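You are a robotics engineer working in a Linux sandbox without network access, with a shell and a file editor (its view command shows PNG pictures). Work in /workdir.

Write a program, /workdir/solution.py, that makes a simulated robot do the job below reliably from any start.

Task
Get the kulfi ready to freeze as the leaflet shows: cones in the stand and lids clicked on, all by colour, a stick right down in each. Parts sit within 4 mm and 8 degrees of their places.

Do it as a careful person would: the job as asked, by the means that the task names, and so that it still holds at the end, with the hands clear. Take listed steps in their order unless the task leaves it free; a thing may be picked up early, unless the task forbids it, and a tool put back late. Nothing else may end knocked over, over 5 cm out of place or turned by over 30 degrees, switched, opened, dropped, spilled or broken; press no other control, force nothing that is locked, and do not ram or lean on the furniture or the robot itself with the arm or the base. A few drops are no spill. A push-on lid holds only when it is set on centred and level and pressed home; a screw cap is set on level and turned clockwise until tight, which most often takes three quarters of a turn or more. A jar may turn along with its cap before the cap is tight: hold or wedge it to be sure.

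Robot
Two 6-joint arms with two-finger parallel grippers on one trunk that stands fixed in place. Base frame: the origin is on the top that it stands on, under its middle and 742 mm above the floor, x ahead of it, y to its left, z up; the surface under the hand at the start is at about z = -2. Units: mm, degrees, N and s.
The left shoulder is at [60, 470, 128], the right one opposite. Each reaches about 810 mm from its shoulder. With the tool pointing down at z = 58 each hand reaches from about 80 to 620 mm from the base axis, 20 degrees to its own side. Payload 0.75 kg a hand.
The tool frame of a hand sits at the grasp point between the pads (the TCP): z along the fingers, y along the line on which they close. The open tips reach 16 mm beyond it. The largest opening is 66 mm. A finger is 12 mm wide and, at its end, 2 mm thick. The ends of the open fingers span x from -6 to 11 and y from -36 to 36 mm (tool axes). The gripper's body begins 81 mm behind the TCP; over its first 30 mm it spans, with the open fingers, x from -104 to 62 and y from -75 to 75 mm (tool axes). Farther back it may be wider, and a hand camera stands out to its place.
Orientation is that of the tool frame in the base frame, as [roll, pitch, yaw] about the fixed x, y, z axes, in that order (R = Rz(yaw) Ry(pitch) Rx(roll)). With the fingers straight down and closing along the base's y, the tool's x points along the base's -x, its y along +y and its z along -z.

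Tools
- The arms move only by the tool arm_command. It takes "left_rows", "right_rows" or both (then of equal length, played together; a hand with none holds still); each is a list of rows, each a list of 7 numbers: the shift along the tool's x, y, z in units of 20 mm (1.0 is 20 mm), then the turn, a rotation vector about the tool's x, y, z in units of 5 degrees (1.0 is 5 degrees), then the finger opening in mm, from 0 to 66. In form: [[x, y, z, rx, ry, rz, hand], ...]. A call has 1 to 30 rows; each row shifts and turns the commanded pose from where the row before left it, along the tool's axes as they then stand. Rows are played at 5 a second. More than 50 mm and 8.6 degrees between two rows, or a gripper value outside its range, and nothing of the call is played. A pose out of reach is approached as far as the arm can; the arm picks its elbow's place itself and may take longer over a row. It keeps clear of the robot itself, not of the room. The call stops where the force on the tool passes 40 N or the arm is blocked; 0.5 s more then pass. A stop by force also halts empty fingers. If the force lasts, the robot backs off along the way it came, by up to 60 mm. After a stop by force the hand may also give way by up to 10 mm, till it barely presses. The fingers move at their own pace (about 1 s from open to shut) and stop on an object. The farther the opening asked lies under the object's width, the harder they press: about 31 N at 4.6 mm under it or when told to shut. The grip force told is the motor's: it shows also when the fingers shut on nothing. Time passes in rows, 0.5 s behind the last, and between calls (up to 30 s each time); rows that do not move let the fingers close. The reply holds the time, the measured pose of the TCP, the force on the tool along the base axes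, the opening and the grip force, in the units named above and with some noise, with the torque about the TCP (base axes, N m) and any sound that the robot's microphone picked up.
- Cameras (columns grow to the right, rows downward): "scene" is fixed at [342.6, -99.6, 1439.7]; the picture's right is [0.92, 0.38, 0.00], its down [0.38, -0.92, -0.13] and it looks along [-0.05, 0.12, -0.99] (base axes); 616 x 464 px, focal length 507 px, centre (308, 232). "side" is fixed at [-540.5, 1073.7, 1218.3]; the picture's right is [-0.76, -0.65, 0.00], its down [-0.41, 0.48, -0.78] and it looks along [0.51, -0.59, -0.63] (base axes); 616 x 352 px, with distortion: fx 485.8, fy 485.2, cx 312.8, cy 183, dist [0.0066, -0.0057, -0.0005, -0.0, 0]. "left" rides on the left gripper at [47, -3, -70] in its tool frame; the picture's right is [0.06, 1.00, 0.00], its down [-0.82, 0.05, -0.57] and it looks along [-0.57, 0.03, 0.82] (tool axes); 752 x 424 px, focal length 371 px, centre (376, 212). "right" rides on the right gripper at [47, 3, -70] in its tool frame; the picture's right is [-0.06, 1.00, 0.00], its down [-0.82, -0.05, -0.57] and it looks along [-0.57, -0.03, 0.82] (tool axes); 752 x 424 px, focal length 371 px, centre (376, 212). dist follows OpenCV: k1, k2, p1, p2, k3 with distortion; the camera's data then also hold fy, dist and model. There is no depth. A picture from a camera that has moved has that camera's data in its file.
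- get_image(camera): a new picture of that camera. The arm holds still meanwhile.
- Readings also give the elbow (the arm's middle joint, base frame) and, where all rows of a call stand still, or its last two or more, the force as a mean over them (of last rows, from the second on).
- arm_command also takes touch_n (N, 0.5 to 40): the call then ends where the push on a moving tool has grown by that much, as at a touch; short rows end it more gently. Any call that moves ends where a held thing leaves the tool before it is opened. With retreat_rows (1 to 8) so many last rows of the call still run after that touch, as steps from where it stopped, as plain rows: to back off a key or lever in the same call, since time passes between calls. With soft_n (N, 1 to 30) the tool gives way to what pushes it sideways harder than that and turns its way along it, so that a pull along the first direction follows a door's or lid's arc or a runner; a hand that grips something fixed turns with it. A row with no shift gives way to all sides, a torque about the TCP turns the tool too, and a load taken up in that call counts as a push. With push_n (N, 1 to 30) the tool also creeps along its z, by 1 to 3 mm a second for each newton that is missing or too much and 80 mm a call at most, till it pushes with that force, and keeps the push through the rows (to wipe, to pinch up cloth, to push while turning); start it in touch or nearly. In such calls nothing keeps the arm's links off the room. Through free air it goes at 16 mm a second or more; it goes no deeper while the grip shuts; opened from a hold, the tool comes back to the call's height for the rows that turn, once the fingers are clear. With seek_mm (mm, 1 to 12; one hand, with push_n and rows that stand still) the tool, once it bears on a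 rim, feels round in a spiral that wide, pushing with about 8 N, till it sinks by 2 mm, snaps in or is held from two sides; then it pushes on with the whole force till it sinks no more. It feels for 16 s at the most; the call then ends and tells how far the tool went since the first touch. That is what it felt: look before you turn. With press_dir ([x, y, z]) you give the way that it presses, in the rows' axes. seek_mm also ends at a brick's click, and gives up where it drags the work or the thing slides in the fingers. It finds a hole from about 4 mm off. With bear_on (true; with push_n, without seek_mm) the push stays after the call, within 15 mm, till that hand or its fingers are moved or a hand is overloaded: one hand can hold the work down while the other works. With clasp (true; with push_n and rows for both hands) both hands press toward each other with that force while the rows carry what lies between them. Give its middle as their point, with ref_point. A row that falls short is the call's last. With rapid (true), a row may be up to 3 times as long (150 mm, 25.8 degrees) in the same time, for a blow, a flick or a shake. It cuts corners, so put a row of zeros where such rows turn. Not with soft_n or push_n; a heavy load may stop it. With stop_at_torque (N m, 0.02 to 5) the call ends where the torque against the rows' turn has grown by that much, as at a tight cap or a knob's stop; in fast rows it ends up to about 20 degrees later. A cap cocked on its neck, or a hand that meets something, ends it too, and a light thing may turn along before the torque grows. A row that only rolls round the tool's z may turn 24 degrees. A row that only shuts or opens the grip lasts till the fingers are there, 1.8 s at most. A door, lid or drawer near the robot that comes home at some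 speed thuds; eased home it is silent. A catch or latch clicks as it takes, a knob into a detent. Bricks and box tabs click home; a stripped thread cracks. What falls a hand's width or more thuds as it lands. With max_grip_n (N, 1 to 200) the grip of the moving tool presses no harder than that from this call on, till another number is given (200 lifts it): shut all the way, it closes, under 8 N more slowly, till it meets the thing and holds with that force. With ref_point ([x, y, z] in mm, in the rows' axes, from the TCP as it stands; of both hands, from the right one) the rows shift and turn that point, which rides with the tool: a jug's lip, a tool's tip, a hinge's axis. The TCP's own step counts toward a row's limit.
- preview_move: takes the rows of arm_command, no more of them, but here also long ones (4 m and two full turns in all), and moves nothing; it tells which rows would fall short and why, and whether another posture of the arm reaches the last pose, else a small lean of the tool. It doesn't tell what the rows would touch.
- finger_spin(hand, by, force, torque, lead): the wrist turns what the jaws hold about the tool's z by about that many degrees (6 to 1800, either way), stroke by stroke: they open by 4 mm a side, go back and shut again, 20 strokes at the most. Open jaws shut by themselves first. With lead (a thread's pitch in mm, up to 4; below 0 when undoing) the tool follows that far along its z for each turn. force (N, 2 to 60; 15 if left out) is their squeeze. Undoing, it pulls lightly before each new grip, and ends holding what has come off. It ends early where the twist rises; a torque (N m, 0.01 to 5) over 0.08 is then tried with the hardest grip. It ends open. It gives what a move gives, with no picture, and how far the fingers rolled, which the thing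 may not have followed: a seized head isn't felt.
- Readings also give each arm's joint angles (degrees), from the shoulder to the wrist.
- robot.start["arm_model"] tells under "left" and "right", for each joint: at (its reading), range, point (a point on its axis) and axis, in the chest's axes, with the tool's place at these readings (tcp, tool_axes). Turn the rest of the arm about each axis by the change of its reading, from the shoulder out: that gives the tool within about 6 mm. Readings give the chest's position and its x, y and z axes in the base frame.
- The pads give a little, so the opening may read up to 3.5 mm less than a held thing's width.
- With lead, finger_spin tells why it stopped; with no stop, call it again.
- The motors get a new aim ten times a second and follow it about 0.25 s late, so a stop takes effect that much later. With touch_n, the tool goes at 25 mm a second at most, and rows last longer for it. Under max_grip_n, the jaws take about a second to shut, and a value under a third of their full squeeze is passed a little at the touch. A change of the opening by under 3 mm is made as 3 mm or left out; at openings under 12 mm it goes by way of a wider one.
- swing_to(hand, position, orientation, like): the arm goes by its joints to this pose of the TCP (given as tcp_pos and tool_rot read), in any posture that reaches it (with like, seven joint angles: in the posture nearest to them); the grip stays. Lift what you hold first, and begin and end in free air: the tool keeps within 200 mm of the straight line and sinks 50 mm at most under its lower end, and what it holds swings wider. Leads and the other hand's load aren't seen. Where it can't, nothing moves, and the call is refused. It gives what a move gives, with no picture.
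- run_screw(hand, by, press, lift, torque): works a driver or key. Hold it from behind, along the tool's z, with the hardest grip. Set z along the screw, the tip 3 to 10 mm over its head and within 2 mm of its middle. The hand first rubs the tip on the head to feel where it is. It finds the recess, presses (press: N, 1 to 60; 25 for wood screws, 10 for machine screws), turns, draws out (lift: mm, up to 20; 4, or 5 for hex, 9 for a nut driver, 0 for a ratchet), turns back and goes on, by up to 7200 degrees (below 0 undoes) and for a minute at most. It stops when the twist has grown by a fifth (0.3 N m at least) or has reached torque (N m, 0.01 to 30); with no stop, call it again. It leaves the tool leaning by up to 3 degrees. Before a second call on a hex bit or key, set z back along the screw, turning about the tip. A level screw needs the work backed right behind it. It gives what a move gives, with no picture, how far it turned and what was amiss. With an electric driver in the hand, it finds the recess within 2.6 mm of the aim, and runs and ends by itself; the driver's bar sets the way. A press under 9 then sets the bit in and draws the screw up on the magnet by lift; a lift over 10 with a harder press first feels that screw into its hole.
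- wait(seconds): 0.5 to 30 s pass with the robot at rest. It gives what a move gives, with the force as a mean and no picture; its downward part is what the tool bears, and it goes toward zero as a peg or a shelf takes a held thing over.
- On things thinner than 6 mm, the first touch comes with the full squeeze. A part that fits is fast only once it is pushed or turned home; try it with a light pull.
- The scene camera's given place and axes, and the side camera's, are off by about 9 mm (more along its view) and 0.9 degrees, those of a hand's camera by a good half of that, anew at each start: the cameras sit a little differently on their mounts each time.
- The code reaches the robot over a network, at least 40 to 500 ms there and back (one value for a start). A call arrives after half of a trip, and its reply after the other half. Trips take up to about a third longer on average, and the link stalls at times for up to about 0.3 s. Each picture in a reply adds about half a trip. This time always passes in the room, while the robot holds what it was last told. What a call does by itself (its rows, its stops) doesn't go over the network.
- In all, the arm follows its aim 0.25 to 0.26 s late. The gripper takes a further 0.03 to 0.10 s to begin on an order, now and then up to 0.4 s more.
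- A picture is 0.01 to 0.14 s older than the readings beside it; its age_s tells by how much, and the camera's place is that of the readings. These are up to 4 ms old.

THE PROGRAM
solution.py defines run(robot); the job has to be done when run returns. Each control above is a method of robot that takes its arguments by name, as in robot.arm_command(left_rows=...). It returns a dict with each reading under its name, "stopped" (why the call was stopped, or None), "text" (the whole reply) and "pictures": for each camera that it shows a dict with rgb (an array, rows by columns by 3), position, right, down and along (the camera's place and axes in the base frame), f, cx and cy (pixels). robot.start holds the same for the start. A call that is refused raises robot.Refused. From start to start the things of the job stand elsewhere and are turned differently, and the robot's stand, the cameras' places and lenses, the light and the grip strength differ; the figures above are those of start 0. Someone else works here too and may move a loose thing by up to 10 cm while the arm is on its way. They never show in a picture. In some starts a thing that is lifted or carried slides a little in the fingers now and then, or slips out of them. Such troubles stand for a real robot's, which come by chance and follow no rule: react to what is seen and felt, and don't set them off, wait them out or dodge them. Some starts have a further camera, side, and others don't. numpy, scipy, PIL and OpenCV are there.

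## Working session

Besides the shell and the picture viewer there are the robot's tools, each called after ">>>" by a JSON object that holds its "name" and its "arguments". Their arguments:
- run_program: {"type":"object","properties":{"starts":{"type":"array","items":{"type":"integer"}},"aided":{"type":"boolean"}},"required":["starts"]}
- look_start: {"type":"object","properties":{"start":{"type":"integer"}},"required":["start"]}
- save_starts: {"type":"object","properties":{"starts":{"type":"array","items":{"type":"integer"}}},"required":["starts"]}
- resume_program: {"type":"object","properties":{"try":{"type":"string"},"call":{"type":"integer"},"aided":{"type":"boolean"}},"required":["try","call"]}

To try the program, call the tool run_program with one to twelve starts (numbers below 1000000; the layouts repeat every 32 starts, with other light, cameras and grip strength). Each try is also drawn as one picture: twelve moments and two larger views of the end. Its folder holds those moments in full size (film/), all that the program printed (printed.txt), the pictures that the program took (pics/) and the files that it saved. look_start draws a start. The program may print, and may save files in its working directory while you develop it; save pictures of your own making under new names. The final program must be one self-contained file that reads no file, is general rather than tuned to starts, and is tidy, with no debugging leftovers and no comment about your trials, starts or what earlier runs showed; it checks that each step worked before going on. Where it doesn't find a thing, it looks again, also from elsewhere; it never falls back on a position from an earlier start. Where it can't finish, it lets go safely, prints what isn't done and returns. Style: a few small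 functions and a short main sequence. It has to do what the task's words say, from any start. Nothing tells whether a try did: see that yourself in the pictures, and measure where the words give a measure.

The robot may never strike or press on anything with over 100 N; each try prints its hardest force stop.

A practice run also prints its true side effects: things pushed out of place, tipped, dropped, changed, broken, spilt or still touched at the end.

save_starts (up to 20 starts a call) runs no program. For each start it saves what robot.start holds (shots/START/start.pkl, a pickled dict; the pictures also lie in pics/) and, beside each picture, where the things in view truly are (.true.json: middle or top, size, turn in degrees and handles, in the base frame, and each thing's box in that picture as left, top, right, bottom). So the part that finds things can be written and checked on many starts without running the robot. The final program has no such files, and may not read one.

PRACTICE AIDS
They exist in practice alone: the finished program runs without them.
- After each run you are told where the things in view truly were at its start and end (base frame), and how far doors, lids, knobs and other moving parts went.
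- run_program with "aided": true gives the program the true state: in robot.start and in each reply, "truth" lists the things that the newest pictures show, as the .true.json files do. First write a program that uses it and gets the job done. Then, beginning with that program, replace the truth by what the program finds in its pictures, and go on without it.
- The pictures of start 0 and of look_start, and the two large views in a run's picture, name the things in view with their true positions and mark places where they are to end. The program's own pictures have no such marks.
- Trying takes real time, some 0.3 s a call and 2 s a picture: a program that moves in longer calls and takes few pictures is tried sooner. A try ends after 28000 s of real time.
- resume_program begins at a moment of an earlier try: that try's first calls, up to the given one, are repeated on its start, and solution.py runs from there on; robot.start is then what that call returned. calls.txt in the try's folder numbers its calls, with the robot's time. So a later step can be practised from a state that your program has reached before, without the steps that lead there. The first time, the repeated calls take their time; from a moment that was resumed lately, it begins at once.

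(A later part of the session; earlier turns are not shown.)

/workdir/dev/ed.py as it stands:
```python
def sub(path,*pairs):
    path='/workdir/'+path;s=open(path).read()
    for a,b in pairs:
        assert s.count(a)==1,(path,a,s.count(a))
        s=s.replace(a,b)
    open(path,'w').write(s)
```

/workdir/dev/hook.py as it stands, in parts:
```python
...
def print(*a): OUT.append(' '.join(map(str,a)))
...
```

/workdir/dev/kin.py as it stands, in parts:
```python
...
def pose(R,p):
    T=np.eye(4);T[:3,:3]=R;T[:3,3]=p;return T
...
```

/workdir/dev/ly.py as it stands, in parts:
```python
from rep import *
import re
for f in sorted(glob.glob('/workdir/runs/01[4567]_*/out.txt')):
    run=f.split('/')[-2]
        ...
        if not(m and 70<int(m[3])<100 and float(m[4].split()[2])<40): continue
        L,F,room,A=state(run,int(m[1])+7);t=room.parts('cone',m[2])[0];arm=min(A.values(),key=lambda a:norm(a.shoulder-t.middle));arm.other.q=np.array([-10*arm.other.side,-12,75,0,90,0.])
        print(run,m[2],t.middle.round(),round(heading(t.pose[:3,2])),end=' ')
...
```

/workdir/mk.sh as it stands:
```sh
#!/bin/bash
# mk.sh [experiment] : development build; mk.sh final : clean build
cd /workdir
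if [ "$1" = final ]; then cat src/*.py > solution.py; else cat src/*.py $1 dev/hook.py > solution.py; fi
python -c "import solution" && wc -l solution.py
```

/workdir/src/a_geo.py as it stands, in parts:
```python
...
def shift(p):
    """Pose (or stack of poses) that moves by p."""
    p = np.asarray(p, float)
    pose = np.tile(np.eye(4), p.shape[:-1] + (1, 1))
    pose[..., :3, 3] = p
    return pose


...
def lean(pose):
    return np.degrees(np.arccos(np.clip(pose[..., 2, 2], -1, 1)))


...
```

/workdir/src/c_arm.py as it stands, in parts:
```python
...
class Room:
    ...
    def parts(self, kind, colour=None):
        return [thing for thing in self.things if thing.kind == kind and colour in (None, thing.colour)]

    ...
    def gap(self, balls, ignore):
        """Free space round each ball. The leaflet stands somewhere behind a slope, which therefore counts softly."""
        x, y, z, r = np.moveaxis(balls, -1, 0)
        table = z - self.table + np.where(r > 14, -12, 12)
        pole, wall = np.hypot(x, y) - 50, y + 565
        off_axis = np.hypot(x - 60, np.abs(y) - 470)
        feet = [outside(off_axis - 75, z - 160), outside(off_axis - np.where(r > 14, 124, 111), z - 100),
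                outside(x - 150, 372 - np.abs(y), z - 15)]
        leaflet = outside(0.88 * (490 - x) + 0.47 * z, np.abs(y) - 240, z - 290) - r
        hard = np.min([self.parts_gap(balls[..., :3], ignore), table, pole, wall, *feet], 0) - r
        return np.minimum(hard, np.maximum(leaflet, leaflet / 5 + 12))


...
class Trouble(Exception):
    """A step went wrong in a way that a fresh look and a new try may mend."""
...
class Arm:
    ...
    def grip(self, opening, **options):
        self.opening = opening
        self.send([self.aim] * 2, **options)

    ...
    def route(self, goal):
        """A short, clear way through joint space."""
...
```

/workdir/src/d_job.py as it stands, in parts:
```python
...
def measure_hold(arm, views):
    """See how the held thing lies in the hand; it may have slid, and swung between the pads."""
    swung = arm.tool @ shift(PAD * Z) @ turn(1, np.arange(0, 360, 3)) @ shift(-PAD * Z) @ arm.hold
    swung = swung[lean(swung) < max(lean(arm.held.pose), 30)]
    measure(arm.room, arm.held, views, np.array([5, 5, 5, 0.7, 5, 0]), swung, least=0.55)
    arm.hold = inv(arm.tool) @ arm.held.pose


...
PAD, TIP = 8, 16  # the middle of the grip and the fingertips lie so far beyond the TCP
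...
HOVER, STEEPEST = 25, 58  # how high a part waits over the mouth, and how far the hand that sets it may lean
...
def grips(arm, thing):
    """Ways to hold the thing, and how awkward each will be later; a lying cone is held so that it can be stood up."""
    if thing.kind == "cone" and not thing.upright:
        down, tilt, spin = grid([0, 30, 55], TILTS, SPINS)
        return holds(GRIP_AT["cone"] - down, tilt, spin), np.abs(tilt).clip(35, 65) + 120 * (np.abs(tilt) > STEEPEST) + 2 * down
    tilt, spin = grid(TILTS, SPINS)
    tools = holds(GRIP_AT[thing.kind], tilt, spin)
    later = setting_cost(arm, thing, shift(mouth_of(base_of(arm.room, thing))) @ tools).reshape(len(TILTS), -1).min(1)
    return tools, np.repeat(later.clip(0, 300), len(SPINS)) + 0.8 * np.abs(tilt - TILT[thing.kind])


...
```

```bash
cd /workdir/dev && python - <<'E'
from ed import sub
sub('src/d_job.py',
(''' > STEEPEST) + 2 * down''',''' > STEEPEST) + down ** 2 / 15'''),
('''np.arange(0, 360, 3)) @ shift(-PAD * Z) @ arm.hold
    swung = swung[lean(swung) < max(lean(arm.held.pose), 30)]
''','''np.arange(-30, 31, 3)) @ shift(-PAD * Z) @ arm.hold
'''))
sub('src/c_arm.py',('np.abs(y) - 240, z - 290','np.abs(y - 30) - 270, z - 290'))
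E
sed -i 's/01\[4567\]_\*/01[567]_*/; s/^import re/import re\nseen=set()/; s/^        L,F,room,A=state/        key=(run[4:],m[2])\n        if key in seen: continue\n        seen.add(key)\n        L,F,room,A=state/' ly.py
(OMP_NUM_THREADS=1 timeout 550 python ly.py | sed 's/set 0 .*//' ) & (cd ..; OMP_NUM_THREADS=1 timeout 500 python dev/mock.py 8 | tail -12 | cut -c1-200 > /tmp/mock.txt); wait; cat /tmp/mock.txt; cat mock.py | head -70
```

```text
015_start0 brown [217. 138.  15.] -102 | take 29 rel -55 at 42 [99 19 82] gap 12 
015_start10 orange [379. 113.   9.] -99 | take 29 rel 55 at 72 [59 19 93] gap 7 
015_start10 blue [ 80. 252.   9.] -158 | take 43 rel 40 at 72 [132  31  70] gap 19 
015_start11 green [105. 232.   8.] -159 | take 39 rel 45 at 72 [131  32  65] gap 20 
015_start13 blue [401. 443.  17.] 90 | take 43 rel 40 at 72 [117 -42  66] gap 21 
015_start5 orange [421.  44.  15.] -97 | take 1 rel -85 at 72 [53  0 76] gap 19 set 84 [ 86 160] [125  -1  48] 23 | take 39 rel 45 at 72 [118  35  69] gap 22 
015_start7 orange [479.  87.   8.] -74 | take 26 rel -105 at 72 [86  0 35] gap 9 set 84 [ 86 160] [127 -29  51] 23 | take 39 rel 45 at 72 [118  33  70] gap 22 
015_start7 green [228. 435.   8.] 93 | take 44 rel 50 at 72 [140 -29  72] gap 7 
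015_start7 blue [535. 351.   9.] -10 | take 32 rel -55 at 42 [ 53 -14 105] gap 11 
015_start8 brown [176.  49.  13.] -125 | take 27 rel -55 at 72 [77 14 85] gap 14 
015_start8 green [191. 444.  10.] 94 | take 29 rel -110 at 17 [140   5  65] gap 8 set 84 [ 86 120] [115 -32  58] 17 | take 49 rel 35 at 72 [107  39  77] gap 10 
015_start9 blue [501. 214.  16.] -47 | take 12 rel -95 at 72 [87 -3 50] gap 6 set 84 [ 86 160] [126 -13  48] 23 | take 39 rel 45 at 72 [118  36  69] gap 22 
016_start10 green [ 81. 252.  10.] -158 | take 40 rel 45 at 72 [133  30  67] gap 22 
016_start14 orange [544. 268.   9.] 11 | take 32 rel 55 at 42 [ 52 -21  93] gap 4 set 6 [ 65 237] [113  -4  91] 16 
016_start17 orange [490.  62.  16.] -62 | take 27 rel -105 at 72 [76 10 41] gap 8 set 84 [121 120] [117 -26  56] 23 | take 46 rel 40 at 72 [120  49  65] gap 15 
016_start19 blue [522. 425.  12.] 45 | take 34 rel -50 at 72 [ 60 -19  97] gap 20 
016_start19 orange [415.   9.  12.] -107 | take 11 rel 95 at 72 [50 -7 73] gap 20 set 84 [ 86 160] [126 -12  49] 23 | take 39 rel 45 at 72 [117  38  70] gap 22 
016_start3 blue [508. 388.   7.] 43 | take 39 rel 45 at 72 [ 62 -22  99] gap 21 
017_start16 brown [144.  57.  17.] 135 | take 44 rel 40 at 72 [129  84  32] gap 19 
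017_start18 brown [195. 268.  10.] 132 | take 9 rel 75 at 72 [146   0  36] gap 22 set 84 [121 160] [126  10  50] 23 | take 39 rel 45 at 72 [121  37  66] gap 22 
017_start20 blue [410. 399.  16.] 104 | take 39 rel 45 at 72 [125 -57  52] gap 22 
017_start21 orange [314.  54.   8.] -132 | take 1 rel -85 at 72 [81  0 63] gap 21 set 84 [121 160] [126   0  46] 23 | take 39 rel 45 at 72 [122  40  64] gap 22 
017_start23 green [241. 410.   9.] 78 | take 45 rel 40 at 72 [140 -34  69] gap 14 
017_start24 brown [234.   9.  11.] -83 | take 5 rel -90 at 72 [84 -2 58] gap 21 set 84 [ 86 160] [126  -9  47] 23 | take 39 rel 45 at 72 [118  34  69] gap 22 
017_start26 orange [465.  54.   9.] -76 | take 12 rel -95 at 72 [58 -8 64] gap 11 set 84 [ 86 160] [126 -16  47] 23 | take 39 rel 45 at 72 [118  34  68] gap 22 
017_start27 brown [144. 159.  11.] 171 | take 40 rel 45 at 72 [131  57  52] gap 21 
The kulfi is ready to freeze.
[750 1629s] cpu 169 real 173
"""crude kinematic stand-in for the simulator"""
import sys,json,pickle,os
sys.path.insert(0,'/workdir');import solution as S
from solution import *
PROFILES['sleeve']=[(20, 0, 0), (8, 0, 1), (8, 32, 1), (4, 32, 1), (4, 31, 0)]
RGB=dict(blue=(50,100,220),pink=(240,110,160),green=(60,180,65),brown=(140,80,50),orange=(245,135,55))
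LAY=json.load(open('/workdir/dev/layouts.json'))
class Mock:
    class Refused(Exception): pass
    def __init__(s,n):
        rng=s.rng=np.random.default_rng(n);st=pickle.load(open(f'/workdir/shots/{n}/start.pkl','rb'));s.t=0;s.things=[];s.held={};s.C={};s.w={};s.mount={};s.worst=(99,);s.pics=0
        T=LAY[str(n)];t=[t for t in T if t['name']=='kulfi stand'][0];s.stand=shift([*t['centre'][:2],t['foot_top_z'][1]])@turn(2,t['yaw']);s.z=t['foot_top_z'][0]
        for t in T:
            k=t['name'].split()[-1]
            if k in('cone','lid'):
                c=np.array(t['centre']);az=heading(c-[370,310*np.sign(c[1]),0])+rng.uniform(-50,50)
                s.things.append(Thing(k,t['name'].split()[0],shift(c)@turn(2,az)@turn(1,t['tilt'])@shift(-Z*t['size'][2]/2)))
        K=sorted([t for t in T if t['name']=='kulfi stick'],key=lambda t:t['centre'][0]);d=turn(2,K[0]['yaw']+90)[:3,0]
        for i in range(5):
            p=np.r_[K[0]['centre'][:2],s.z+10]+d*50*i;s.things+=[Thing('stick',None,shift(p)),Thing('sleeve',None,shift(p))]
        s.board=shift(p-d*100)@turn(2,K[0]['yaw']+90)
        for k,sg in(('cone',1),('lid',-1)):
            for c in HUES:
                while not any(t.kind==k and t.colour==c for t in s.things):
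                    p=np.r_[rng.uniform(180,450),sg*rng.uniform(200,330),s.z]
                    if min(norm((t.pose[:3,3]-p)[:2]) for t in s.things)>70 and norm(p-s.stand[:3,3])>170: s.things.append(Thing(k,c,shift(p)))
        for h in('left','right'):
            r,p,y=st[h+'_tool_rot'];s.C[h]=shift(st[h+'_tcp_pos'])@turn(2,y)@turn(1,p)@turn(0,r);s.w[h]=66.;P=st['pictures'][h]
            c=shift(P['position']);c[:3,:3]=np.c_[P['right'],P['down'],P['along']];s.mount[h]=to_pose(to_step(inv(s.C[h])@c))
        s.sh={h:shift([60,470*g,128]) for h,g in(('left',1),('right',-1))}
        s.q={h:inverse(inv(s.sh[h])@s.C[h]) for h in s.C};s.C={h:s.sh[h]@forward(s.q[h]-[0,.8,.4,0,0,0])[2] for h in s.C}
        s.start=dict(s.reply(),pictures=st['pictures'])
    def T(s,h): return s.sh[h]@forward(s.q[h])[2]
    def truth(s):
        return [dict(name='kulfi stand',centre=(s.stand[:3,3]-27*Z).tolist(),yaw=heading(s.stand[:3,0]),tilt=0,foot_top_z=[s.z,s.z+54])]+[dict(name=(t.colour+' ' if t.colour else '')+'kulfi '+t.kind,centre=apply(t.pose,Z*bulk(t.kind)[1]/2).round().tolist(),tilt=round(lean(t.pose)),yaw=0) for t in s.things if t.kind!='sleeve']
    def reply(s,text=''):
        r=dict(stopped=None,text=text,clock=s.t,truth=s.truth())
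        for h in s.q:
            T=s.T(h);r.update({h+'_tcp_pos':T[:3,3].round(1).tolist(),h+'_tool_rot':Rotation.from_matrix(T[:3,:3]).as_euler('xyz',degrees=True).round(1).tolist(),h+'_grip_width':s.w[h],h+'_force':[0,0,0],h+'_wrist_torque':[0,0,0],h+'_grasp_force':0})
        return r
    def arm_command(s,left_rows=None,right_rows=None,**kw):
        h,rows=('left',left_rows) if left_rows else ('right',right_rows)
        text=''
        if not 0<len(rows)<=30: raise s.Refused('rows')
        for r in np.array(rows,float):
            if norm(r[:3])>2.5 or norm(r[3:6])>1.72 or not 0<=r[6]<=66 or not np.isfinite(r).all(): raise s.Refused(str(r))
            s.C[h]=s.C[h]@to_pose(r[:6]*[20,20,20,5,5,5]);a=inverse(inv(s.sh[h])@s.C[h]);a=a+SAG*load(a+SAG*load(a));fr=command(a,1)-command(a);old=s.q[h];s.q[h]=np.clip(s.q[h],a-fr,a+fr);s.t+=.2;T=s.T(h)
            if h not in s.held and r[6]==26 and apply(T,16*Z)[2]<s.stand[2,3]+36: s.q[h]=old;T=s.T(h);text='heard: snap'
            if h in s.held:
                t,g=s.held[h];t.pose=T@g
                if r[6]>s.w[h]: del s.held[h];s.drop(t)
            if h not in s.held:
                for t in s.things:
                    l=apply(inv(t.pose)@T,8*Z);R,H=bulk(t.kind);R=np.interp(l[2],[0,70],[12.4,20.1]) if t.kind=='cone' else R
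                    if t.kind!='sleeve' and norm(l[:2])<7 and 0<l[2]<H and r[6]<2*R-2<s.w[h]: s.held[h]=t,inv(T)@t.pose;s.w[h]=2*R-2;break
                else: s.w[h]=r[6]
        if kw.get('max_grip_n')==5 and h in s.held: t=s.held[h][0];t.pose=shift(apply(T,8*Z)-72*Z);s.held[h]=t,inv(T)@t.pose
        s.t+=.7;return s.reply(text)
    def drop(s,t):
        l=apply(inv(s.stand),t.pose[:3,3]);c=min(HOLES,key=lambda c:norm((HOLES[c]-l)[:2]));d=norm((HOLES[c]-l)[:2])
        if d<dict(cone=7,lid=3,stick=5)[t.kind] and lean(t.pose)<15: t.pose=s.stand@shift(HOLES[c]+Z*dict(cone=-46.5,lid=25.5,stick=-43.5)[t.kind])
        else: print('MOCK drop',t.kind,t.colour,round(d,1),round(lean(t.pose)));t.pose=shift([*t.pose[:2,3],s.z]) if lean(t.pose)<20 else t.pose
    def get_image(s,camera):
        h=camera;C=s.T(h)@s.mount[h];eye=C[:3,3];im=np.full((424,752,3),(110,118,110),np.uint8);s.pics+=1
        def poly(P,col):
            l=(P-eye)@C[:3,:3]
            if l[:,2].min()>5: cv2.fillConvexPoly(big,cv2.convexHull(np.int32(((l[:,:2]/l[:,2:]*370.8+[376,212])*3-.5)*16)),[int(c) for c in col],8,4)
        big=cv2.resize(im,None,fx=3,fy=3)
        poly(apply(s.board,[[-140,-30,0],[140,-30,0],[140,200,0],[-140,200,0]]),(215,170,115))
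        F=[];plate=s.stand[2,3]-1.5
```

```bash
cd /workdir/dev && python - <<'E'
from ed import sub
sub('src/d_job.py',(''' > STEEPEST) + down ** 2 / 15''',''' > STEEPEST) + 5 * down'''))
E
cat x5.py > x6.py; cat >> x6.py <<'E'
_travel=Arm.travel
DROPPED=set()
def travel(self,goal):
    t=self.held
    if t and t.kind!='cone' and t.kind not in DROPPED:
        rng=np.random.default_rng(int(self.room.stand.pose[0,3])+len(t.kind))
        if sum(x.done for x in self.room.parts(t.kind))>=rng.integers(5):
            DROPPED.add(t.kind);k=rng.integers(2,36);_travel(self,self.route(goal)[k]);print('   DROP',k,t.pose[:3,3].round());self.grip(self.width+8)
            self.grip(0);raise Trouble('dropped for a test')
    _travel(self,goal)
Arm.travel=travel
E
cd ..; ./mk.sh dev/x6.py; cd dev; OMP_NUM_THREADS=1 timeout 550 python ly.py | sed 's/set 0 .*//' | grep -E "start(0|7|14|8) "
```

```text
1202 solution.py
015_start0 brown [217. 138.  15.] -102 | take 33 rel -55 at 72 [98 28 81] gap 2 
015_start7 orange [479.  87.   8.] -74 | take 26 rel -105 at 72 [86  0 35] gap 9 set 84 [ 86 160] [127 -29  51] 23 | take 39 rel 45 at 72 [118  33  70] gap 22 
015_start7 green [228. 435.   8.] 93 | take 44 rel 50 at 72 [140 -29  72] gap 7 
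015_start7 blue [535. 351.   9.] -10 | take 21 rel -105 at 72 [102   0  34] gap 11 set 84 [121 160] [126 -28  54] 23 | take 39 rel 45 at 72 [122  37  66] gap 22 
015_start8 brown [176.  49.  13.] -125 | take 27 rel -55 at 72 [77 14 85] gap 14 
015_start8 green [191. 444.  10.] 94 | take 29 rel -110 at 17 [140   5  65] gap 8 set 84 [ 86 120] [115 -32  58] 17 | take 49 rel 35 at 72 [107  39  77] gap 10 
016_start14 orange [544. 268.   9.] 11 | take 26 rel 105 at 72 [98  1 26] gap 1 set 84 [ 86 160] [127 -25  48] 23 | take 39 rel 45 at 72 [118  37  66] gap 22 
```

>>> {"name": "run_program", "arguments": {"starts": [0,7,8,9,10,14,17,18,19,24], "aided": true}}

```text
start 0: the program ran to its end; ended at 2179 s after 907 calls; force stops 0; side effects: none; picture: runs/018_start0/film.png
truly, at the start (base frame, mm): kulfi stand middle [319.0, -7.0, 25.0], turned -84.0 degrees; blue kulfi cone middle [463.0, 427.0, 50.0], turned 85.0 degrees; kulfi stick middle [224.0, -359.0, 75.0], turned -98.0 degrees; green kulfi cone middle [269.0, 401.0, 50.0], turned -96.0 degrees; kulfi stick middle [273.0, -366.0, 75.0], turned -98.0 degrees; orange kulfi cone middle [458.0, 214.0, 50.0], turned -154.0 degrees; kulfi stick middle [323.0, -373.0, 75.0], turned -98.0 degrees; pink kulfi cone middle [317.0, 357.0, 50.0], turned -177.0 degrees; kulfi stick middle [372.0, -380.0, 75.0], turned -98.0 degrees; brown kulfi cone middle [213.0, 168.0, 15.0], turned 6.0 degrees; blue kulfi lid middle [225.0, -242.0, 19.0], turned 168.0 degrees; green kulfi lid middle [378.0, -305.0, 19.0], turned -98.0 degrees; orange kulfi lid middle [491.0, -279.0, 16.0], turned 83.0 degrees; pink kulfi lid middle [289.0, -292.0, 19.0], turned -98.0 degrees; brown kulfi lid middle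 [344.0, -224.0, 19.0], turned -98.0 degrees; lid board middle [333.0, -299.0, 19.0], turned -98.0 degrees
truly, at the end (base frame, mm): kulfi stand middle [319.0, -7.0, 25.0], turned -84.0 degrees; blue kulfi cone middle [341.0, 74.0, 47.0], turned 37.0 degrees; kulfi stick middle [280.0, 28.0, 76.0], turned 165.0 degrees; green kulfi cone middle [349.0, -5.0, 47.0], turned -133.0 degrees; kulfi stick middle [357.0, -83.0, 76.0], turned 157.0 degrees; orange kulfi cone middle [357.0, -82.0, 47.0], turned 178.0 degrees; kulfi stick middle [340.0, 74.0, 76.0], turned 71.0 degrees; pink kulfi cone middle [280.0, 27.0, 47.0], turned 134.0 degrees; kulfi stick middle [349.0, -4.0, 76.0], turned -138.0 degrees; brown kulfi cone middle [289.0, -50.0, 47.0], turned -167.0 degrees; kulfi stick middle [289.0, -51.0, 76.0], turned -47.0 degrees; blue kulfi lid middle [341.0, 74.0, 88.0], turned -80.0 degrees; green kulfi lid middle [349.0, -5.0, 88.0], turned -116.0 degrees; orange kulfi lid middle [357.0, -82.0, 88.0], turned 33.0 degrees; pink kulfi lid middle [280.0, 27.0, 88.0], turned 69.0 degrees; brown kulfi lid middle [289.0, -50.0, 88.0], turned 148.0 degrees
The kulfi is ready to freeze.
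[907 2179s] cpu 461 real 3549

start 7: the program ran to its end; ended at 4035 s after 1672 calls; force stops 3, the hardest at 65 N; side effects: none; picture: runs/018_start7/film.png
truly, at the start (base frame, mm): kulfi stand middle [297.0, -58.0, 17.0], turned -138.0 degrees; blue kulfi cone middle [502.0, 357.0, 7.0], turned -99.0 degrees; kulfi stick middle [260.0, -415.0, 68.0], turned -90.0 degrees; green kulfi cone middle [224.0, 408.0, 7.0], turned 179.0 degrees; kulfi stick middle [310.0, -415.0, 68.0], turned -90.0 degrees; orange kulfi cone middle [465.0, 116.0, 7.0], turned -163.0 degrees; kulfi stick middle [360.0, -415.0, 68.0], turned -90.0 degrees; pink kulfi cone middle [314.0, 320.0, 43.0], turned 94.0 degrees; kulfi stick middle [410.0, -415.0, 68.0], turned -90.0 degrees; brown kulfi cone middle [270.0, 184.0, 43.0], turned -78.0 degrees; kulfi stick middle [460.0, -415.0, 68.0], turned -90.0 degrees; blue kulfi lid middle [184.0, -300.0, 2.0], turned 162.0 degrees; green kulfi lid middle [405.0, -340.0, 12.0], turned -90.0 degrees; orange kulfi lid middle [451.0, -265.0, 12.0], turned -90.0 degrees; pink kulfi lid middle [317.0, -373.0, 12.0], turned -92.0 degrees; brown kulfi lid middle [353.0, -270.0, 12.0], turned 158.0 degrees
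truly, at the end (base frame, mm): kulfi stand middle [297.0, -58.0, 17.0], turned -138.0 degrees; blue kulfi cone middle [376.0, -28.0, 40.0], turned 171.0 degrees; kulfi stick middle [245.0, -59.0, 69.0], turned 176.0 degrees; green kulfi cone middle [318.0, -82.0, 41.0], turned -26.0 degrees; kulfi stick middle [73.0, -356.0, -7.0], turned -92.0 degrees; orange kulfi cone middle [260.0, -134.0, 40.0], turned -107.0 degrees; kulfi stick middle [376.0, -28.0, 69.0], turned -48.0 degrees; pink kulfi cone middle [303.0, -7.0, 40.0], turned 176.0 degrees; kulfi stick middle [411.0, -415.0, 68.0], turned -90.0 degrees; brown kulfi cone middle [245.0, -59.0, 40.0], turned -94.0 degrees; kulfi stick middle [304.0, -7.0, 69.0], turned -34.0 degrees; blue kulfi lid middle [376.0, -28.0, 80.0], turned -63.0 degrees; green kulfi lid middle [313.0, -65.0, 78.0], turned -171.0 degrees; orange kulfi lid middle [62.0, -199.0, 2.0], turned -18.0 degrees; pink kulfi lid middle [303.0, -7.0, 80.0], turned 6.0 degrees; brown kulfi lid middle [245.0, -59.0, 80.0], turned 126.0 degrees
Not done: orange lid, green stick, orange stick
[1672 4035s] cpu 871 real 5739

start 8: the program ran to its end; ended at 2114 s after 931 calls; force stops 0; side effects: none; picture: runs/018_start8/film.png
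truly, at the start (base frame, mm): kulfi stand middle [300.0, -15.0, 18.0], turned -90.0 degrees; blue kulfi cone middle [418.0, 381.0, 44.0], turned 120.0 degrees; kulfi stick middle [285.0, -403.0, 69.0], turned -87.0 degrees; green kulfi cone middle [193.0, 415.0, 8.0], turned -160.0 degrees; kulfi stick middle [335.0, -400.0, 69.0], turned -87.0 degrees; orange kulfi cone middle [442.0, 189.0, 44.0], turned -104.0 degrees; kulfi stick middle [385.0, -397.0, 69.0], turned -87.0 degrees; pink kulfi cone middle [326.0, 266.0, 44.0], turned -84.0 degrees; kulfi stick middle [435.0, -394.0, 69.0], turned -87.0 degrees; brown kulfi cone middle [192.0, 69.0, 8.0], turned -17.0 degrees; kulfi stick middle [485.0, -391.0, 69.0], turned -87.0 degrees; blue kulfi lid middle [176.0, -246.0, 3.0], turned 80.0 degrees; green kulfi lid middle [425.0, -320.0, 13.0], turned -87.0 degrees; orange kulfi lid middle [453.0, -233.0, 13.0], turned 103.0 degrees; pink kulfi lid middle [336.0, -325.0, 13.0], turned -87.0 degrees; brown kulfi lid middle [376.0, -248.0, 13.0], turned -87.0 degrees
truly, at the end (base frame, mm): kulfi stand middle [300.0, -15.0, 18.0], turned -90.0 degrees; blue kulfi cone middle [330.0, 62.0, 41.0], turned 88.0 degrees; kulfi stick middle [329.0, -15.0, 70.0], turned -167.0 degrees; green kulfi cone middle [330.0, -15.0, 41.0], turned -134.0 degrees; kulfi stick middle [330.0, 63.0, 70.0], turned 60.0 degrees; orange kulfi cone middle [329.0, -93.0, 41.0], turned -137.0 degrees; kulfi stick middle [264.0, 25.0, 70.0], turned -27.0 degrees; pink kulfi cone middle [264.0, 25.0, 41.0], turned -111.0 degrees; kulfi stick middle [329.0, -93.0, 70.0], turned -52.0 degrees; brown kulfi cone middle [265.0, -53.0, 41.0], turned -147.0 degrees; kulfi stick middle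 [264.0, -53.0, 70.0], turned -27.0 degrees; blue kulfi lid middle [330.0, 62.0, 81.0], turned -97.0 degrees; green kulfi lid middle [330.0, -15.0, 81.0], turned 18.0 degrees; orange kulfi lid middle [329.0, -93.0, 81.0], turned 44.0 degrees; pink kulfi lid middle [264.0, 25.0, 81.0], turned 70.0 degrees; brown kulfi lid middle [265.0, -53.0, 81.0], turned -36.0 degrees
The kulfi is ready to freeze.
[931 2114s] cpu 292 real 3367

start 9: the program ran to its end; ended at 2451 s after 1094 calls; force stops 0; side effects: none; picture: runs/018_start9/film.png
truly, at the start (base frame, mm): kulfi stand middle [339.0, 8.0, 24.0], turned -92.0 degrees; blue kulfi cone middle [483.0, 236.0, 14.0], turned 26.0 degrees; kulfi stick middle [263.0, -420.0, 75.0], turned -74.0 degrees; green kulfi cone middle [207.0, 387.0, 50.0], turned -116.0 degrees; kulfi stick middle [312.0, -406.0, 75.0], turned -74.0 degrees; orange kulfi cone middle [377.0, 223.0, 50.0], turned -102.0 degrees; kulfi stick middle [360.0, -393.0, 75.0], turned -74.0 degrees; pink kulfi cone middle [290.0, 265.0, 50.0], turned 26.0 degrees; kulfi stick middle [408.0, -379.0, 75.0], turned -74.0 degrees; brown kulfi cone middle [220.0, 255.0, 50.0], turned -102.0 degrees; kulfi stick middle [456.0, -366.0, 75.0], turned -74.0 degrees; blue kulfi lid middle [205.0, -295.0, 18.0], turned -48.0 degrees; green kulfi lid middle [383.0, -308.0, 18.0], turned -74.0 degrees; orange kulfi lid middle [419.0, -196.0, 18.0], turned -50.0 degrees; pink kulfi lid middle [296.0, -333.0, 18.0], turned -74.0 degrees; brown kulfi lid middle [304.0, -194.0, 17.0], turned 22.0 degrees
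truly, at the end (base frame, mm): kulfi stand middle [339.0, 8.0, 24.0], turned -92.0 degrees; blue kulfi cone middle [370.0, 85.0, 47.0], turned -94.0 degrees; kulfi stick middle [263.0, -420.0, 75.0], turned -74.0 degrees; green kulfi cone middle [369.0, 7.0, 47.0], turned -14.0 degrees; kulfi stick middle [309.0, -176.0, 0.0], turned -78.0 degrees; orange kulfi cone middle [365.0, -71.0, 47.0], turned 10.0 degrees; kulfi stick middle [369.0, 8.0, 76.0], turned -62.0 degrees; pink kulfi cone middle [305.0, 47.0, 47.0], turned 7.0 degrees; kulfi stick middle [303.0, -30.0, 76.0], turned -28.0 degrees; brown kulfi cone middle [303.0, -30.0, 47.0], turned 8.0 degrees; kulfi stick middle [306.0, 47.0, 76.0], turned -31.0 degrees; blue kulfi lid middle [370.0, 85.0, 87.0], turned 118.0 degrees; green kulfi lid middle [369.0, 7.0, 87.0], turned 128.0 degrees; orange kulfi lid middle [63.0, -198.0, 8.0], turned 14.0 degrees; pink kulfi lid middle [305.0, 47.0, 87.0], turned 81.0 degrees; brown kulfi lid middle [303.0, -30.0, 87.0], turned 1.0 degrees
Not done: orange lid, blue stick, orange stick
[1094 2451s] cpu 440 real 3832

start 10: the program ran to its end; ended at 6416 s after 2338 calls; force stops 1, the hardest at 42 N; side effects: none; picture: runs/018_start10/film.png
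truly, at the start (base frame, mm): kulfi stand middle [282.0, -46.0, 18.0], turned -81.0 degrees; blue kulfi cone middle [371.0, 338.0, 43.0], turned -91.0 degrees; kulfi stick middle [266.0, -395.0, 68.0], turned -84.0 degrees; green kulfi cone middle [110.0, 264.0, 8.0], turned -85.0 degrees; kulfi stick middle [316.0, -390.0, 68.0], turned -84.0 degrees; orange kulfi cone middle [388.0, 145.0, 8.0], turned -13.0 degrees; kulfi stick middle [366.0, -385.0, 68.0], turned -84.0 degrees; pink kulfi cone middle [290.0, 301.0, 43.0], turned -76.0 degrees; kulfi stick middle [415.0, -380.0, 68.0], turned -84.0 degrees; brown kulfi cone middle [241.0, 163.0, 43.0], turned -59.0 degrees; blue kulfi lid middle [188.0, -237.0, 7.0], turned -62.0 degrees; green kulfi lid middle [403.0, -305.0, 12.0], turned -84.0 degrees; orange kulfi lid middle [448.0, -161.0, 9.0], turned 9.0 degrees; pink kulfi lid middle [305.0, -334.0, 12.0], turned 96.0 degrees; brown kulfi lid middle [351.0, -235.0, 12.0], turned -84.0 degrees; lid board middle [358.0, -310.0, 12.0], turned -84.0 degrees
truly, at the end (base frame, mm): kulfi stand middle [282.0, -46.0, 18.0], turned -81.0 degrees; blue kulfi cone middle [298.0, 36.0, 40.0], turned -137.0 degrees; kulfi stick middle [311.0, -41.0, 69.0], turned -169.0 degrees; green kulfi cone middle [311.0, -42.0, 40.0], turned -1.0 degrees; kulfi stick middle [240.0, -13.0, 69.0], turned -159.0 degrees; orange kulfi cone middle [323.0, -119.0, 40.0], turned -98.0 degrees; kulfi stick middle [366.0, -385.0, 68.0], turned -84.0 degrees; pink kulfi cone middle [240.0, -13.0, 40.0], turned -117.0 degrees; kulfi stick middle [252.0, -90.0, 69.0], turned 131.0 degrees; brown kulfi cone middle [252.0, -90.0, 40.0], turned -73.0 degrees; kulfi stick middle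 [465.0, -375.0, 68.0], turned -84.0 degrees; blue kulfi lid middle [292.0, -99.0, 65.0], turned -122.0 degrees; green kulfi lid middle [311.0, -42.0, 81.0], turned -144.0 degrees; orange kulfi lid middle [326.0, -121.0, 86.0], turned -132.0 degrees; pink kulfi lid middle [240.0, -13.0, 81.0], turned -165.0 degrees; brown kulfi lid middle [252.0, -90.0, 81.0], turned 56.0 degrees
Not done: blue lid, orange lid, blue stick, orange stick
[2338 6415s] cpu 1253 real 8382

start 14: the program ran to its end; ended at 2106 s after 888 calls; force stops 0; side effects: none; picture: runs/018_start14/film.png
truly, at the start (base frame, mm): kulfi stand middle [390.0, -42.0, 18.0], turned -85.0 degrees; blue kulfi cone middle [434.0, 388.0, 44.0], turned -53.0 degrees; kulfi stick middle [291.0, -395.0, 69.0], turned -86.0 degrees; green kulfi cone middle [203.0, 288.0, 44.0], turned -51.0 degrees; kulfi stick middle [341.0, -391.0, 69.0], turned -86.0 degrees; orange kulfi cone middle [520.0, 262.0, 8.0], turned 117.0 degrees; kulfi stick middle [391.0, -387.0, 69.0], turned -86.0 degrees; pink kulfi cone middle [335.0, 265.0, 44.0], turned -84.0 degrees; kulfi stick middle [441.0, -383.0, 69.0], turned -86.0 degrees; brown kulfi cone middle [222.0, 193.0, 44.0], turned 147.0 degrees; kulfi stick middle [491.0, -380.0, 69.0], turned -86.0 degrees; blue kulfi lid middle [252.0, -291.0, 12.0], turned 114.0 degrees; green kulfi lid middle [430.0, -309.0, 12.0], turned -86.0 degrees; orange kulfi lid middle [470.0, -231.0, 12.0], turned -86.0 degrees; pink kulfi lid middle [341.0, -316.0, 12.0], turned -86.0 degrees; brown kulfi lid middle [380.0, -238.0, 12.0], turned -86.0 degrees
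truly, at the end (base frame, mm): kulfi stand middle [390.0, -42.0, 18.0], turned -85.0 degrees; blue kulfi cone middle [413.0, 39.0, 41.0], turned -95.0 degrees; kulfi stick middle [428.0, -116.0, 70.0], turned 61.0 degrees; green kulfi cone middle [421.0, -40.0, 41.0], turned 54.0 degrees; kulfi stick middle [358.0, -84.0, 70.0], turned -42.0 degrees; orange kulfi cone middle [428.0, -117.0, 41.0], turned -157.0 degrees; kulfi stick middle [413.0, 40.0, 70.0], turned 45.0 degrees; pink kulfi cone middle [352.0, -6.0, 41.0], turned -107.0 degrees; kulfi stick middle [352.0, -6.0, 70.0], turned -33.0 degrees; brown kulfi cone middle [358.0, -84.0, 41.0], turned -91.0 degrees; kulfi stick middle [422.0, -40.0, 70.0], turned -48.0 degrees; blue kulfi lid middle [413.0, 39.0, 81.0], turned -78.0 degrees; green kulfi lid middle [421.0, -40.0, 81.0], turned 34.0 degrees; orange kulfi lid middle [428.0, -117.0, 81.0], turned -70.0 degrees; pink kulfi lid middle [352.0, -6.0, 81.0], turned 63.0 degrees; brown kulfi lid middle [358.0, -84.0, 81.0], turned -126.0 degrees
The kulfi is ready to freeze.
[888 2106s] cpu 284 real 3252

start 17: the program ran to its end; ended at 1901 s after 872 calls; force stops 0; side effects: none; picture: runs/018_start17/film.png
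truly, at the start (base frame, mm): kulfi stand middle [361.0, -42.0, 24.0], turned -12.0 degrees; blue kulfi cone middle [401.0, 318.0, 50.0], turned -86.0 degrees; kulfi stick middle [305.0, -404.0, 75.0], turned -83.0 degrees; green kulfi cone middle [133.0, 256.0, 40.0], turned 12.0 degrees; kulfi stick middle [355.0, -398.0, 75.0], turned -83.0 degrees; orange kulfi cone middle [473.0, 83.0, 14.0], turned 11.0 degrees; kulfi stick middle [404.0, -392.0, 75.0], turned -83.0 degrees; pink kulfi cone middle [350.0, 200.0, 50.0], turned -92.0 degrees; kulfi stick middle [454.0, -386.0, 75.0], turned -83.0 degrees; brown kulfi cone middle [170.0, 88.0, 40.0], turned -42.0 degrees; kulfi stick middle [504.0, -380.0, 75.0], turned -83.0 degrees; blue kulfi lid middle [192.0, -257.0, 8.0], turned 158.0 degrees; green kulfi lid middle [436.0, -338.0, 18.0], turned 156.0 degrees; orange kulfi lid middle [495.0, -215.0, 18.0], turned 123.0 degrees; pink kulfi lid middle [351.0, -323.0, 18.0], turned -83.0 degrees; brown kulfi lid middle [387.0, -243.0, 18.0], turned -83.0 degrees
truly, at the end (base frame, mm): kulfi stand middle [361.0, -42.0, 24.0], turned -12.0 degrees; blue kulfi cone middle [291.0, 5.0, 47.0], turned -126.0 degrees; kulfi stick middle [443.0, -29.0, 76.0], turned -67.0 degrees; green kulfi cone middle [367.0, -12.0, 47.0], turned -104.0 degrees; kulfi stick middle [317.0, -67.0, 76.0], turned -150.0 degrees; orange kulfi cone middle [443.0, -29.0, 47.0], turned 142.0 degrees; kulfi stick middle [291.0, 6.0, 76.0], turned -28.0 degrees; pink kulfi cone middle [316.0, -67.0, 47.0], turned -123.0 degrees; kulfi stick middle [392.0, -83.0, 76.0], turned -39.0 degrees; brown kulfi cone middle [392.0, -83.0, 47.0], turned 86.0 degrees; kulfi stick middle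 [367.0, -11.0, 76.0], turned -52.0 degrees; blue kulfi lid middle [291.0, 5.0, 87.0], turned 70.0 degrees; green kulfi lid middle [367.0, -12.0, 87.0], turned 2.0 degrees; orange kulfi lid middle [443.0, -29.0, 87.0], turned 138.0 degrees; pink kulfi lid middle [316.0, -67.0, 87.0], turned 140.0 degrees; brown kulfi lid middle [392.0, -83.0, 87.0], turned -85.0 degrees
The kulfi is ready to freeze.
[872 1901s] cpu 258 real 3107

start 18: the program ran to its end; ended at 3396 s after 1213 calls; force stops 0; side effects: none; picture: runs/018_start18/film.png
truly, at the start (base frame, mm): kulfi stand middle [325.0, -59.0, 19.0], turned -29.0 degrees; blue kulfi cone middle [542.0, 276.0, 44.0], turned -100.0 degrees; kulfi stick middle [229.0, -389.0, 69.0], turned -96.0 degrees; green kulfi cone middle [283.0, 303.0, 44.0], turned 151.0 degrees; kulfi stick middle [279.0, -394.0, 69.0], turned -96.0 degrees; orange kulfi cone middle [500.0, 114.0, 44.0], turned 102.0 degrees; kulfi stick middle [329.0, -399.0, 69.0], turned -96.0 degrees; pink kulfi cone middle [394.0, 232.0, 44.0], turned -102.0 degrees; kulfi stick middle [379.0, -405.0, 69.0], turned -96.0 degrees; brown kulfi cone middle [212.0, 248.0, 8.0], turned -133.0 degrees; kulfi stick middle [428.0, -410.0, 69.0], turned -96.0 degrees; blue kulfi lid middle [215.0, -258.0, 13.0], turned -23.0 degrees; green kulfi lid middle [379.0, -355.0, 13.0], turned 173.0 degrees; orange kulfi lid middle [456.0, -313.0, 13.0], turned -35.0 degrees; pink kulfi lid middle [292.0, -320.0, 13.0], turned -96.0 degrees; brown kulfi lid middle [345.0, -250.0, 13.0], turned -96.0 degrees
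truly, at the end (base frame, mm): kulfi stand middle [325.0, -59.0, 19.0], turned -29.0 degrees; blue kulfi cone middle [271.0, 5.0, 41.0], turned -142.0 degrees; kulfi stick middle [408.0, -70.0, 70.0], turned 93.0 degrees; green kulfi cone middle [340.0, -32.0, 41.0], turned -3.0 degrees; kulfi stick middle [342.0, -110.0, 70.0], turned 169.0 degrees; orange kulfi cone middle [408.0, -70.0, 41.0], turned 48.0 degrees; kulfi stick middle [329.0, -399.0, 69.0], turned -96.0 degrees; pink kulfi cone middle [275.0, -72.0, 41.0], turned -132.0 degrees; kulfi stick middle [340.0, -32.0, 70.0], turned -41.0 degrees; brown kulfi cone middle [342.0, -109.0, 41.0], turned 71.0 degrees; kulfi stick middle [274.0, -72.0, 70.0], turned -48.0 degrees; blue kulfi lid middle [68.0, -201.0, 3.0], turned 1.0 degrees; green kulfi lid middle [340.0, -32.0, 82.0], turned 83.0 degrees; orange kulfi lid middle [408.0, -70.0, 82.0], turned 136.0 degrees; pink kulfi lid middle [275.0, -72.0, 82.0], turned -111.0 degrees; brown kulfi lid middle [342.0, -109.0, 82.0], turned 141.0 degrees
Not done: blue lid, blue stick
[1213 3395s] cpu 629 real 4902

start 19: the program ran to its end; ended at 2628 s after 1033 calls; force stops 4, the hardest at 54 N; side effects: none; picture: runs/018_start19/film.png
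truly, at the start (base frame, mm): kulfi stand middle [296.0, -85.0, 22.0], turned 155.0 degrees; blue kulfi cone middle [500.0, 405.0, 11.0], turned 132.0 degrees; kulfi stick middle [229.0, -432.0, 72.0], turned -89.0 degrees; green kulfi cone middle [230.0, 265.0, 47.0], turned 58.0 degrees; kulfi stick middle [279.0, -431.0, 72.0], turned -89.0 degrees; orange kulfi cone middle [423.0, 38.0, 11.0], turned 0.0 degrees; kulfi stick middle [329.0, -431.0, 72.0], turned -89.0 degrees; pink kulfi cone middle [365.0, 208.0, 47.0], turned -86.0 degrees; kulfi stick middle [379.0, -430.0, 72.0], turned -89.0 degrees; brown kulfi cone middle [291.0, 92.0, 47.0], turned 50.0 degrees; kulfi stick middle [429.0, -430.0, 72.0], turned -89.0 degrees; blue kulfi lid middle [190.0, -327.0, 16.0], turned -76.0 degrees; green kulfi lid middle [373.0, -355.0, 16.0], turned -89.0 degrees; orange kulfi lid middle [442.0, -254.0, 16.0], turned -122.0 degrees; pink kulfi lid middle [283.0, -356.0, 16.0], turned -89.0 degrees; brown kulfi lid middle [327.0, -281.0, 16.0], turned -89.0 degrees
truly, at the end (base frame, mm): kulfi stand middle [296.0, -85.0, 22.0], turned 155.0 degrees; blue kulfi cone middle [354.0, -144.0, 44.0], turned -5.0 degrees; kulfi stick middle [275.0, -38.0, 73.0], turned -148.0 degrees; green kulfi cone middle [282.0, -113.0, 44.0], turned 158.0 degrees; kulfi stick middle [213.0, -81.0, 73.0], turned -124.0 degrees; orange kulfi cone middle [213.0, -80.0, 44.0], turned 130.0 degrees; kulfi stick middle [399.0, -188.0, 3.0], turned -23.0 degrees; pink kulfi cone middle [346.0, -70.0, 44.0], turned -101.0 degrees; kulfi stick middle [346.0, -70.0, 73.0], turned -34.0 degrees; brown kulfi cone middle [275.0, -38.0, 44.0], turned 46.0 degrees; kulfi stick middle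 [282.0, -113.0, 73.0], turned -32.0 degrees; blue kulfi lid middle [354.0, -144.0, 85.0], turned -162.0 degrees; green kulfi lid middle [282.0, -113.0, 85.0], turned 124.0 degrees; orange kulfi lid middle [213.0, -80.0, 85.0], turned -45.0 degrees; pink kulfi lid middle [346.0, -70.0, 85.0], turned -177.0 degrees; brown kulfi lid middle [275.0, -38.0, 85.0], turned -17.0 degrees
Not done: blue stick
[1033 2628s] cpu 301 real 3788

start 24: the program ran to its end; ended at 2217 s after 997 calls; force stops 0; side effects: none; picture: runs/018_start24/film.png
truly, at the start (base frame, mm): kulfi stand middle [277.0, -122.0, 19.0], turned -10.0 degrees; blue kulfi cone middle [423.0, 284.0, 44.0], turned 95.0 degrees; kulfi stick middle [220.0, -434.0, 69.0], turned -89.0 degrees; green kulfi cone middle [171.0, 311.0, 44.0], turned -2.0 degrees; kulfi stick middle [270.0, -435.0, 69.0], turned -92.0 degrees; orange kulfi cone middle [420.0, 110.0, 44.0], turned -118.0 degrees; kulfi stick middle [320.0, -437.0, 69.0], turned -92.0 degrees; pink kulfi cone middle [302.0, 178.0, 44.0], turned -169.0 degrees; kulfi stick middle [370.0, -438.0, 69.0], turned -92.0 degrees; brown kulfi cone middle [235.0, 37.0, 8.0], turned -176.0 degrees; kulfi stick middle [420.0, -440.0, 69.0], turned -92.0 degrees; blue kulfi lid middle [135.0, -291.0, 3.0], turned 145.0 degrees; green kulfi lid middle [367.0, -363.0, 13.0], turned -92.0 degrees; orange kulfi lid middle [423.0, -267.0, 13.0], turned -95.0 degrees; pink kulfi lid middle [277.0, -360.0, 13.0], turned -92.0 degrees; brown kulfi lid middle [323.0, -269.0, 13.0], turned 110.0 degrees
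truly, at the end (base frame, mm): kulfi stand middle [277.0, -122.0, 19.0], turned -10.0 degrees; blue kulfi cone middle [206.0, -80.0, 41.0], turned 48.0 degrees; kulfi stick middle [232.0, -151.0, 70.0], turned -16.0 degrees; green kulfi cone middle [282.0, -91.0, 41.0], turned -149.0 degrees; kulfi stick middle [282.0, -91.0, 70.0], turned -164.0 degrees; orange kulfi cone middle [360.0, -106.0, 41.0], turned -131.0 degrees; kulfi stick middle [320.0, -437.0, 69.0], turned -91.0 degrees; pink kulfi cone middle [232.0, -150.0, 41.0], turned 38.0 degrees; kulfi stick middle [311.0, -163.0, 70.0], turned 122.0 degrees; brown kulfi cone middle [311.0, -164.0, 41.0], turned -54.0 degrees; kulfi stick middle [206.0, -79.0, 70.0], turned -13.0 degrees; blue kulfi lid middle [206.0, -80.0, 82.0], turned -132.0 degrees; green kulfi lid middle [282.0, -91.0, 82.0], turned -106.0 degrees; orange kulfi lid middle [72.0, -202.0, 3.0], turned -120.0 degrees; pink kulfi lid middle [232.0, -150.0, 82.0], turned -57.0 degrees; brown kulfi lid middle [311.0, -164.0, 82.0], turned 143.0 degrees
Not done: orange lid, orange stick
[997 2217s] cpu 315 real 3545
```

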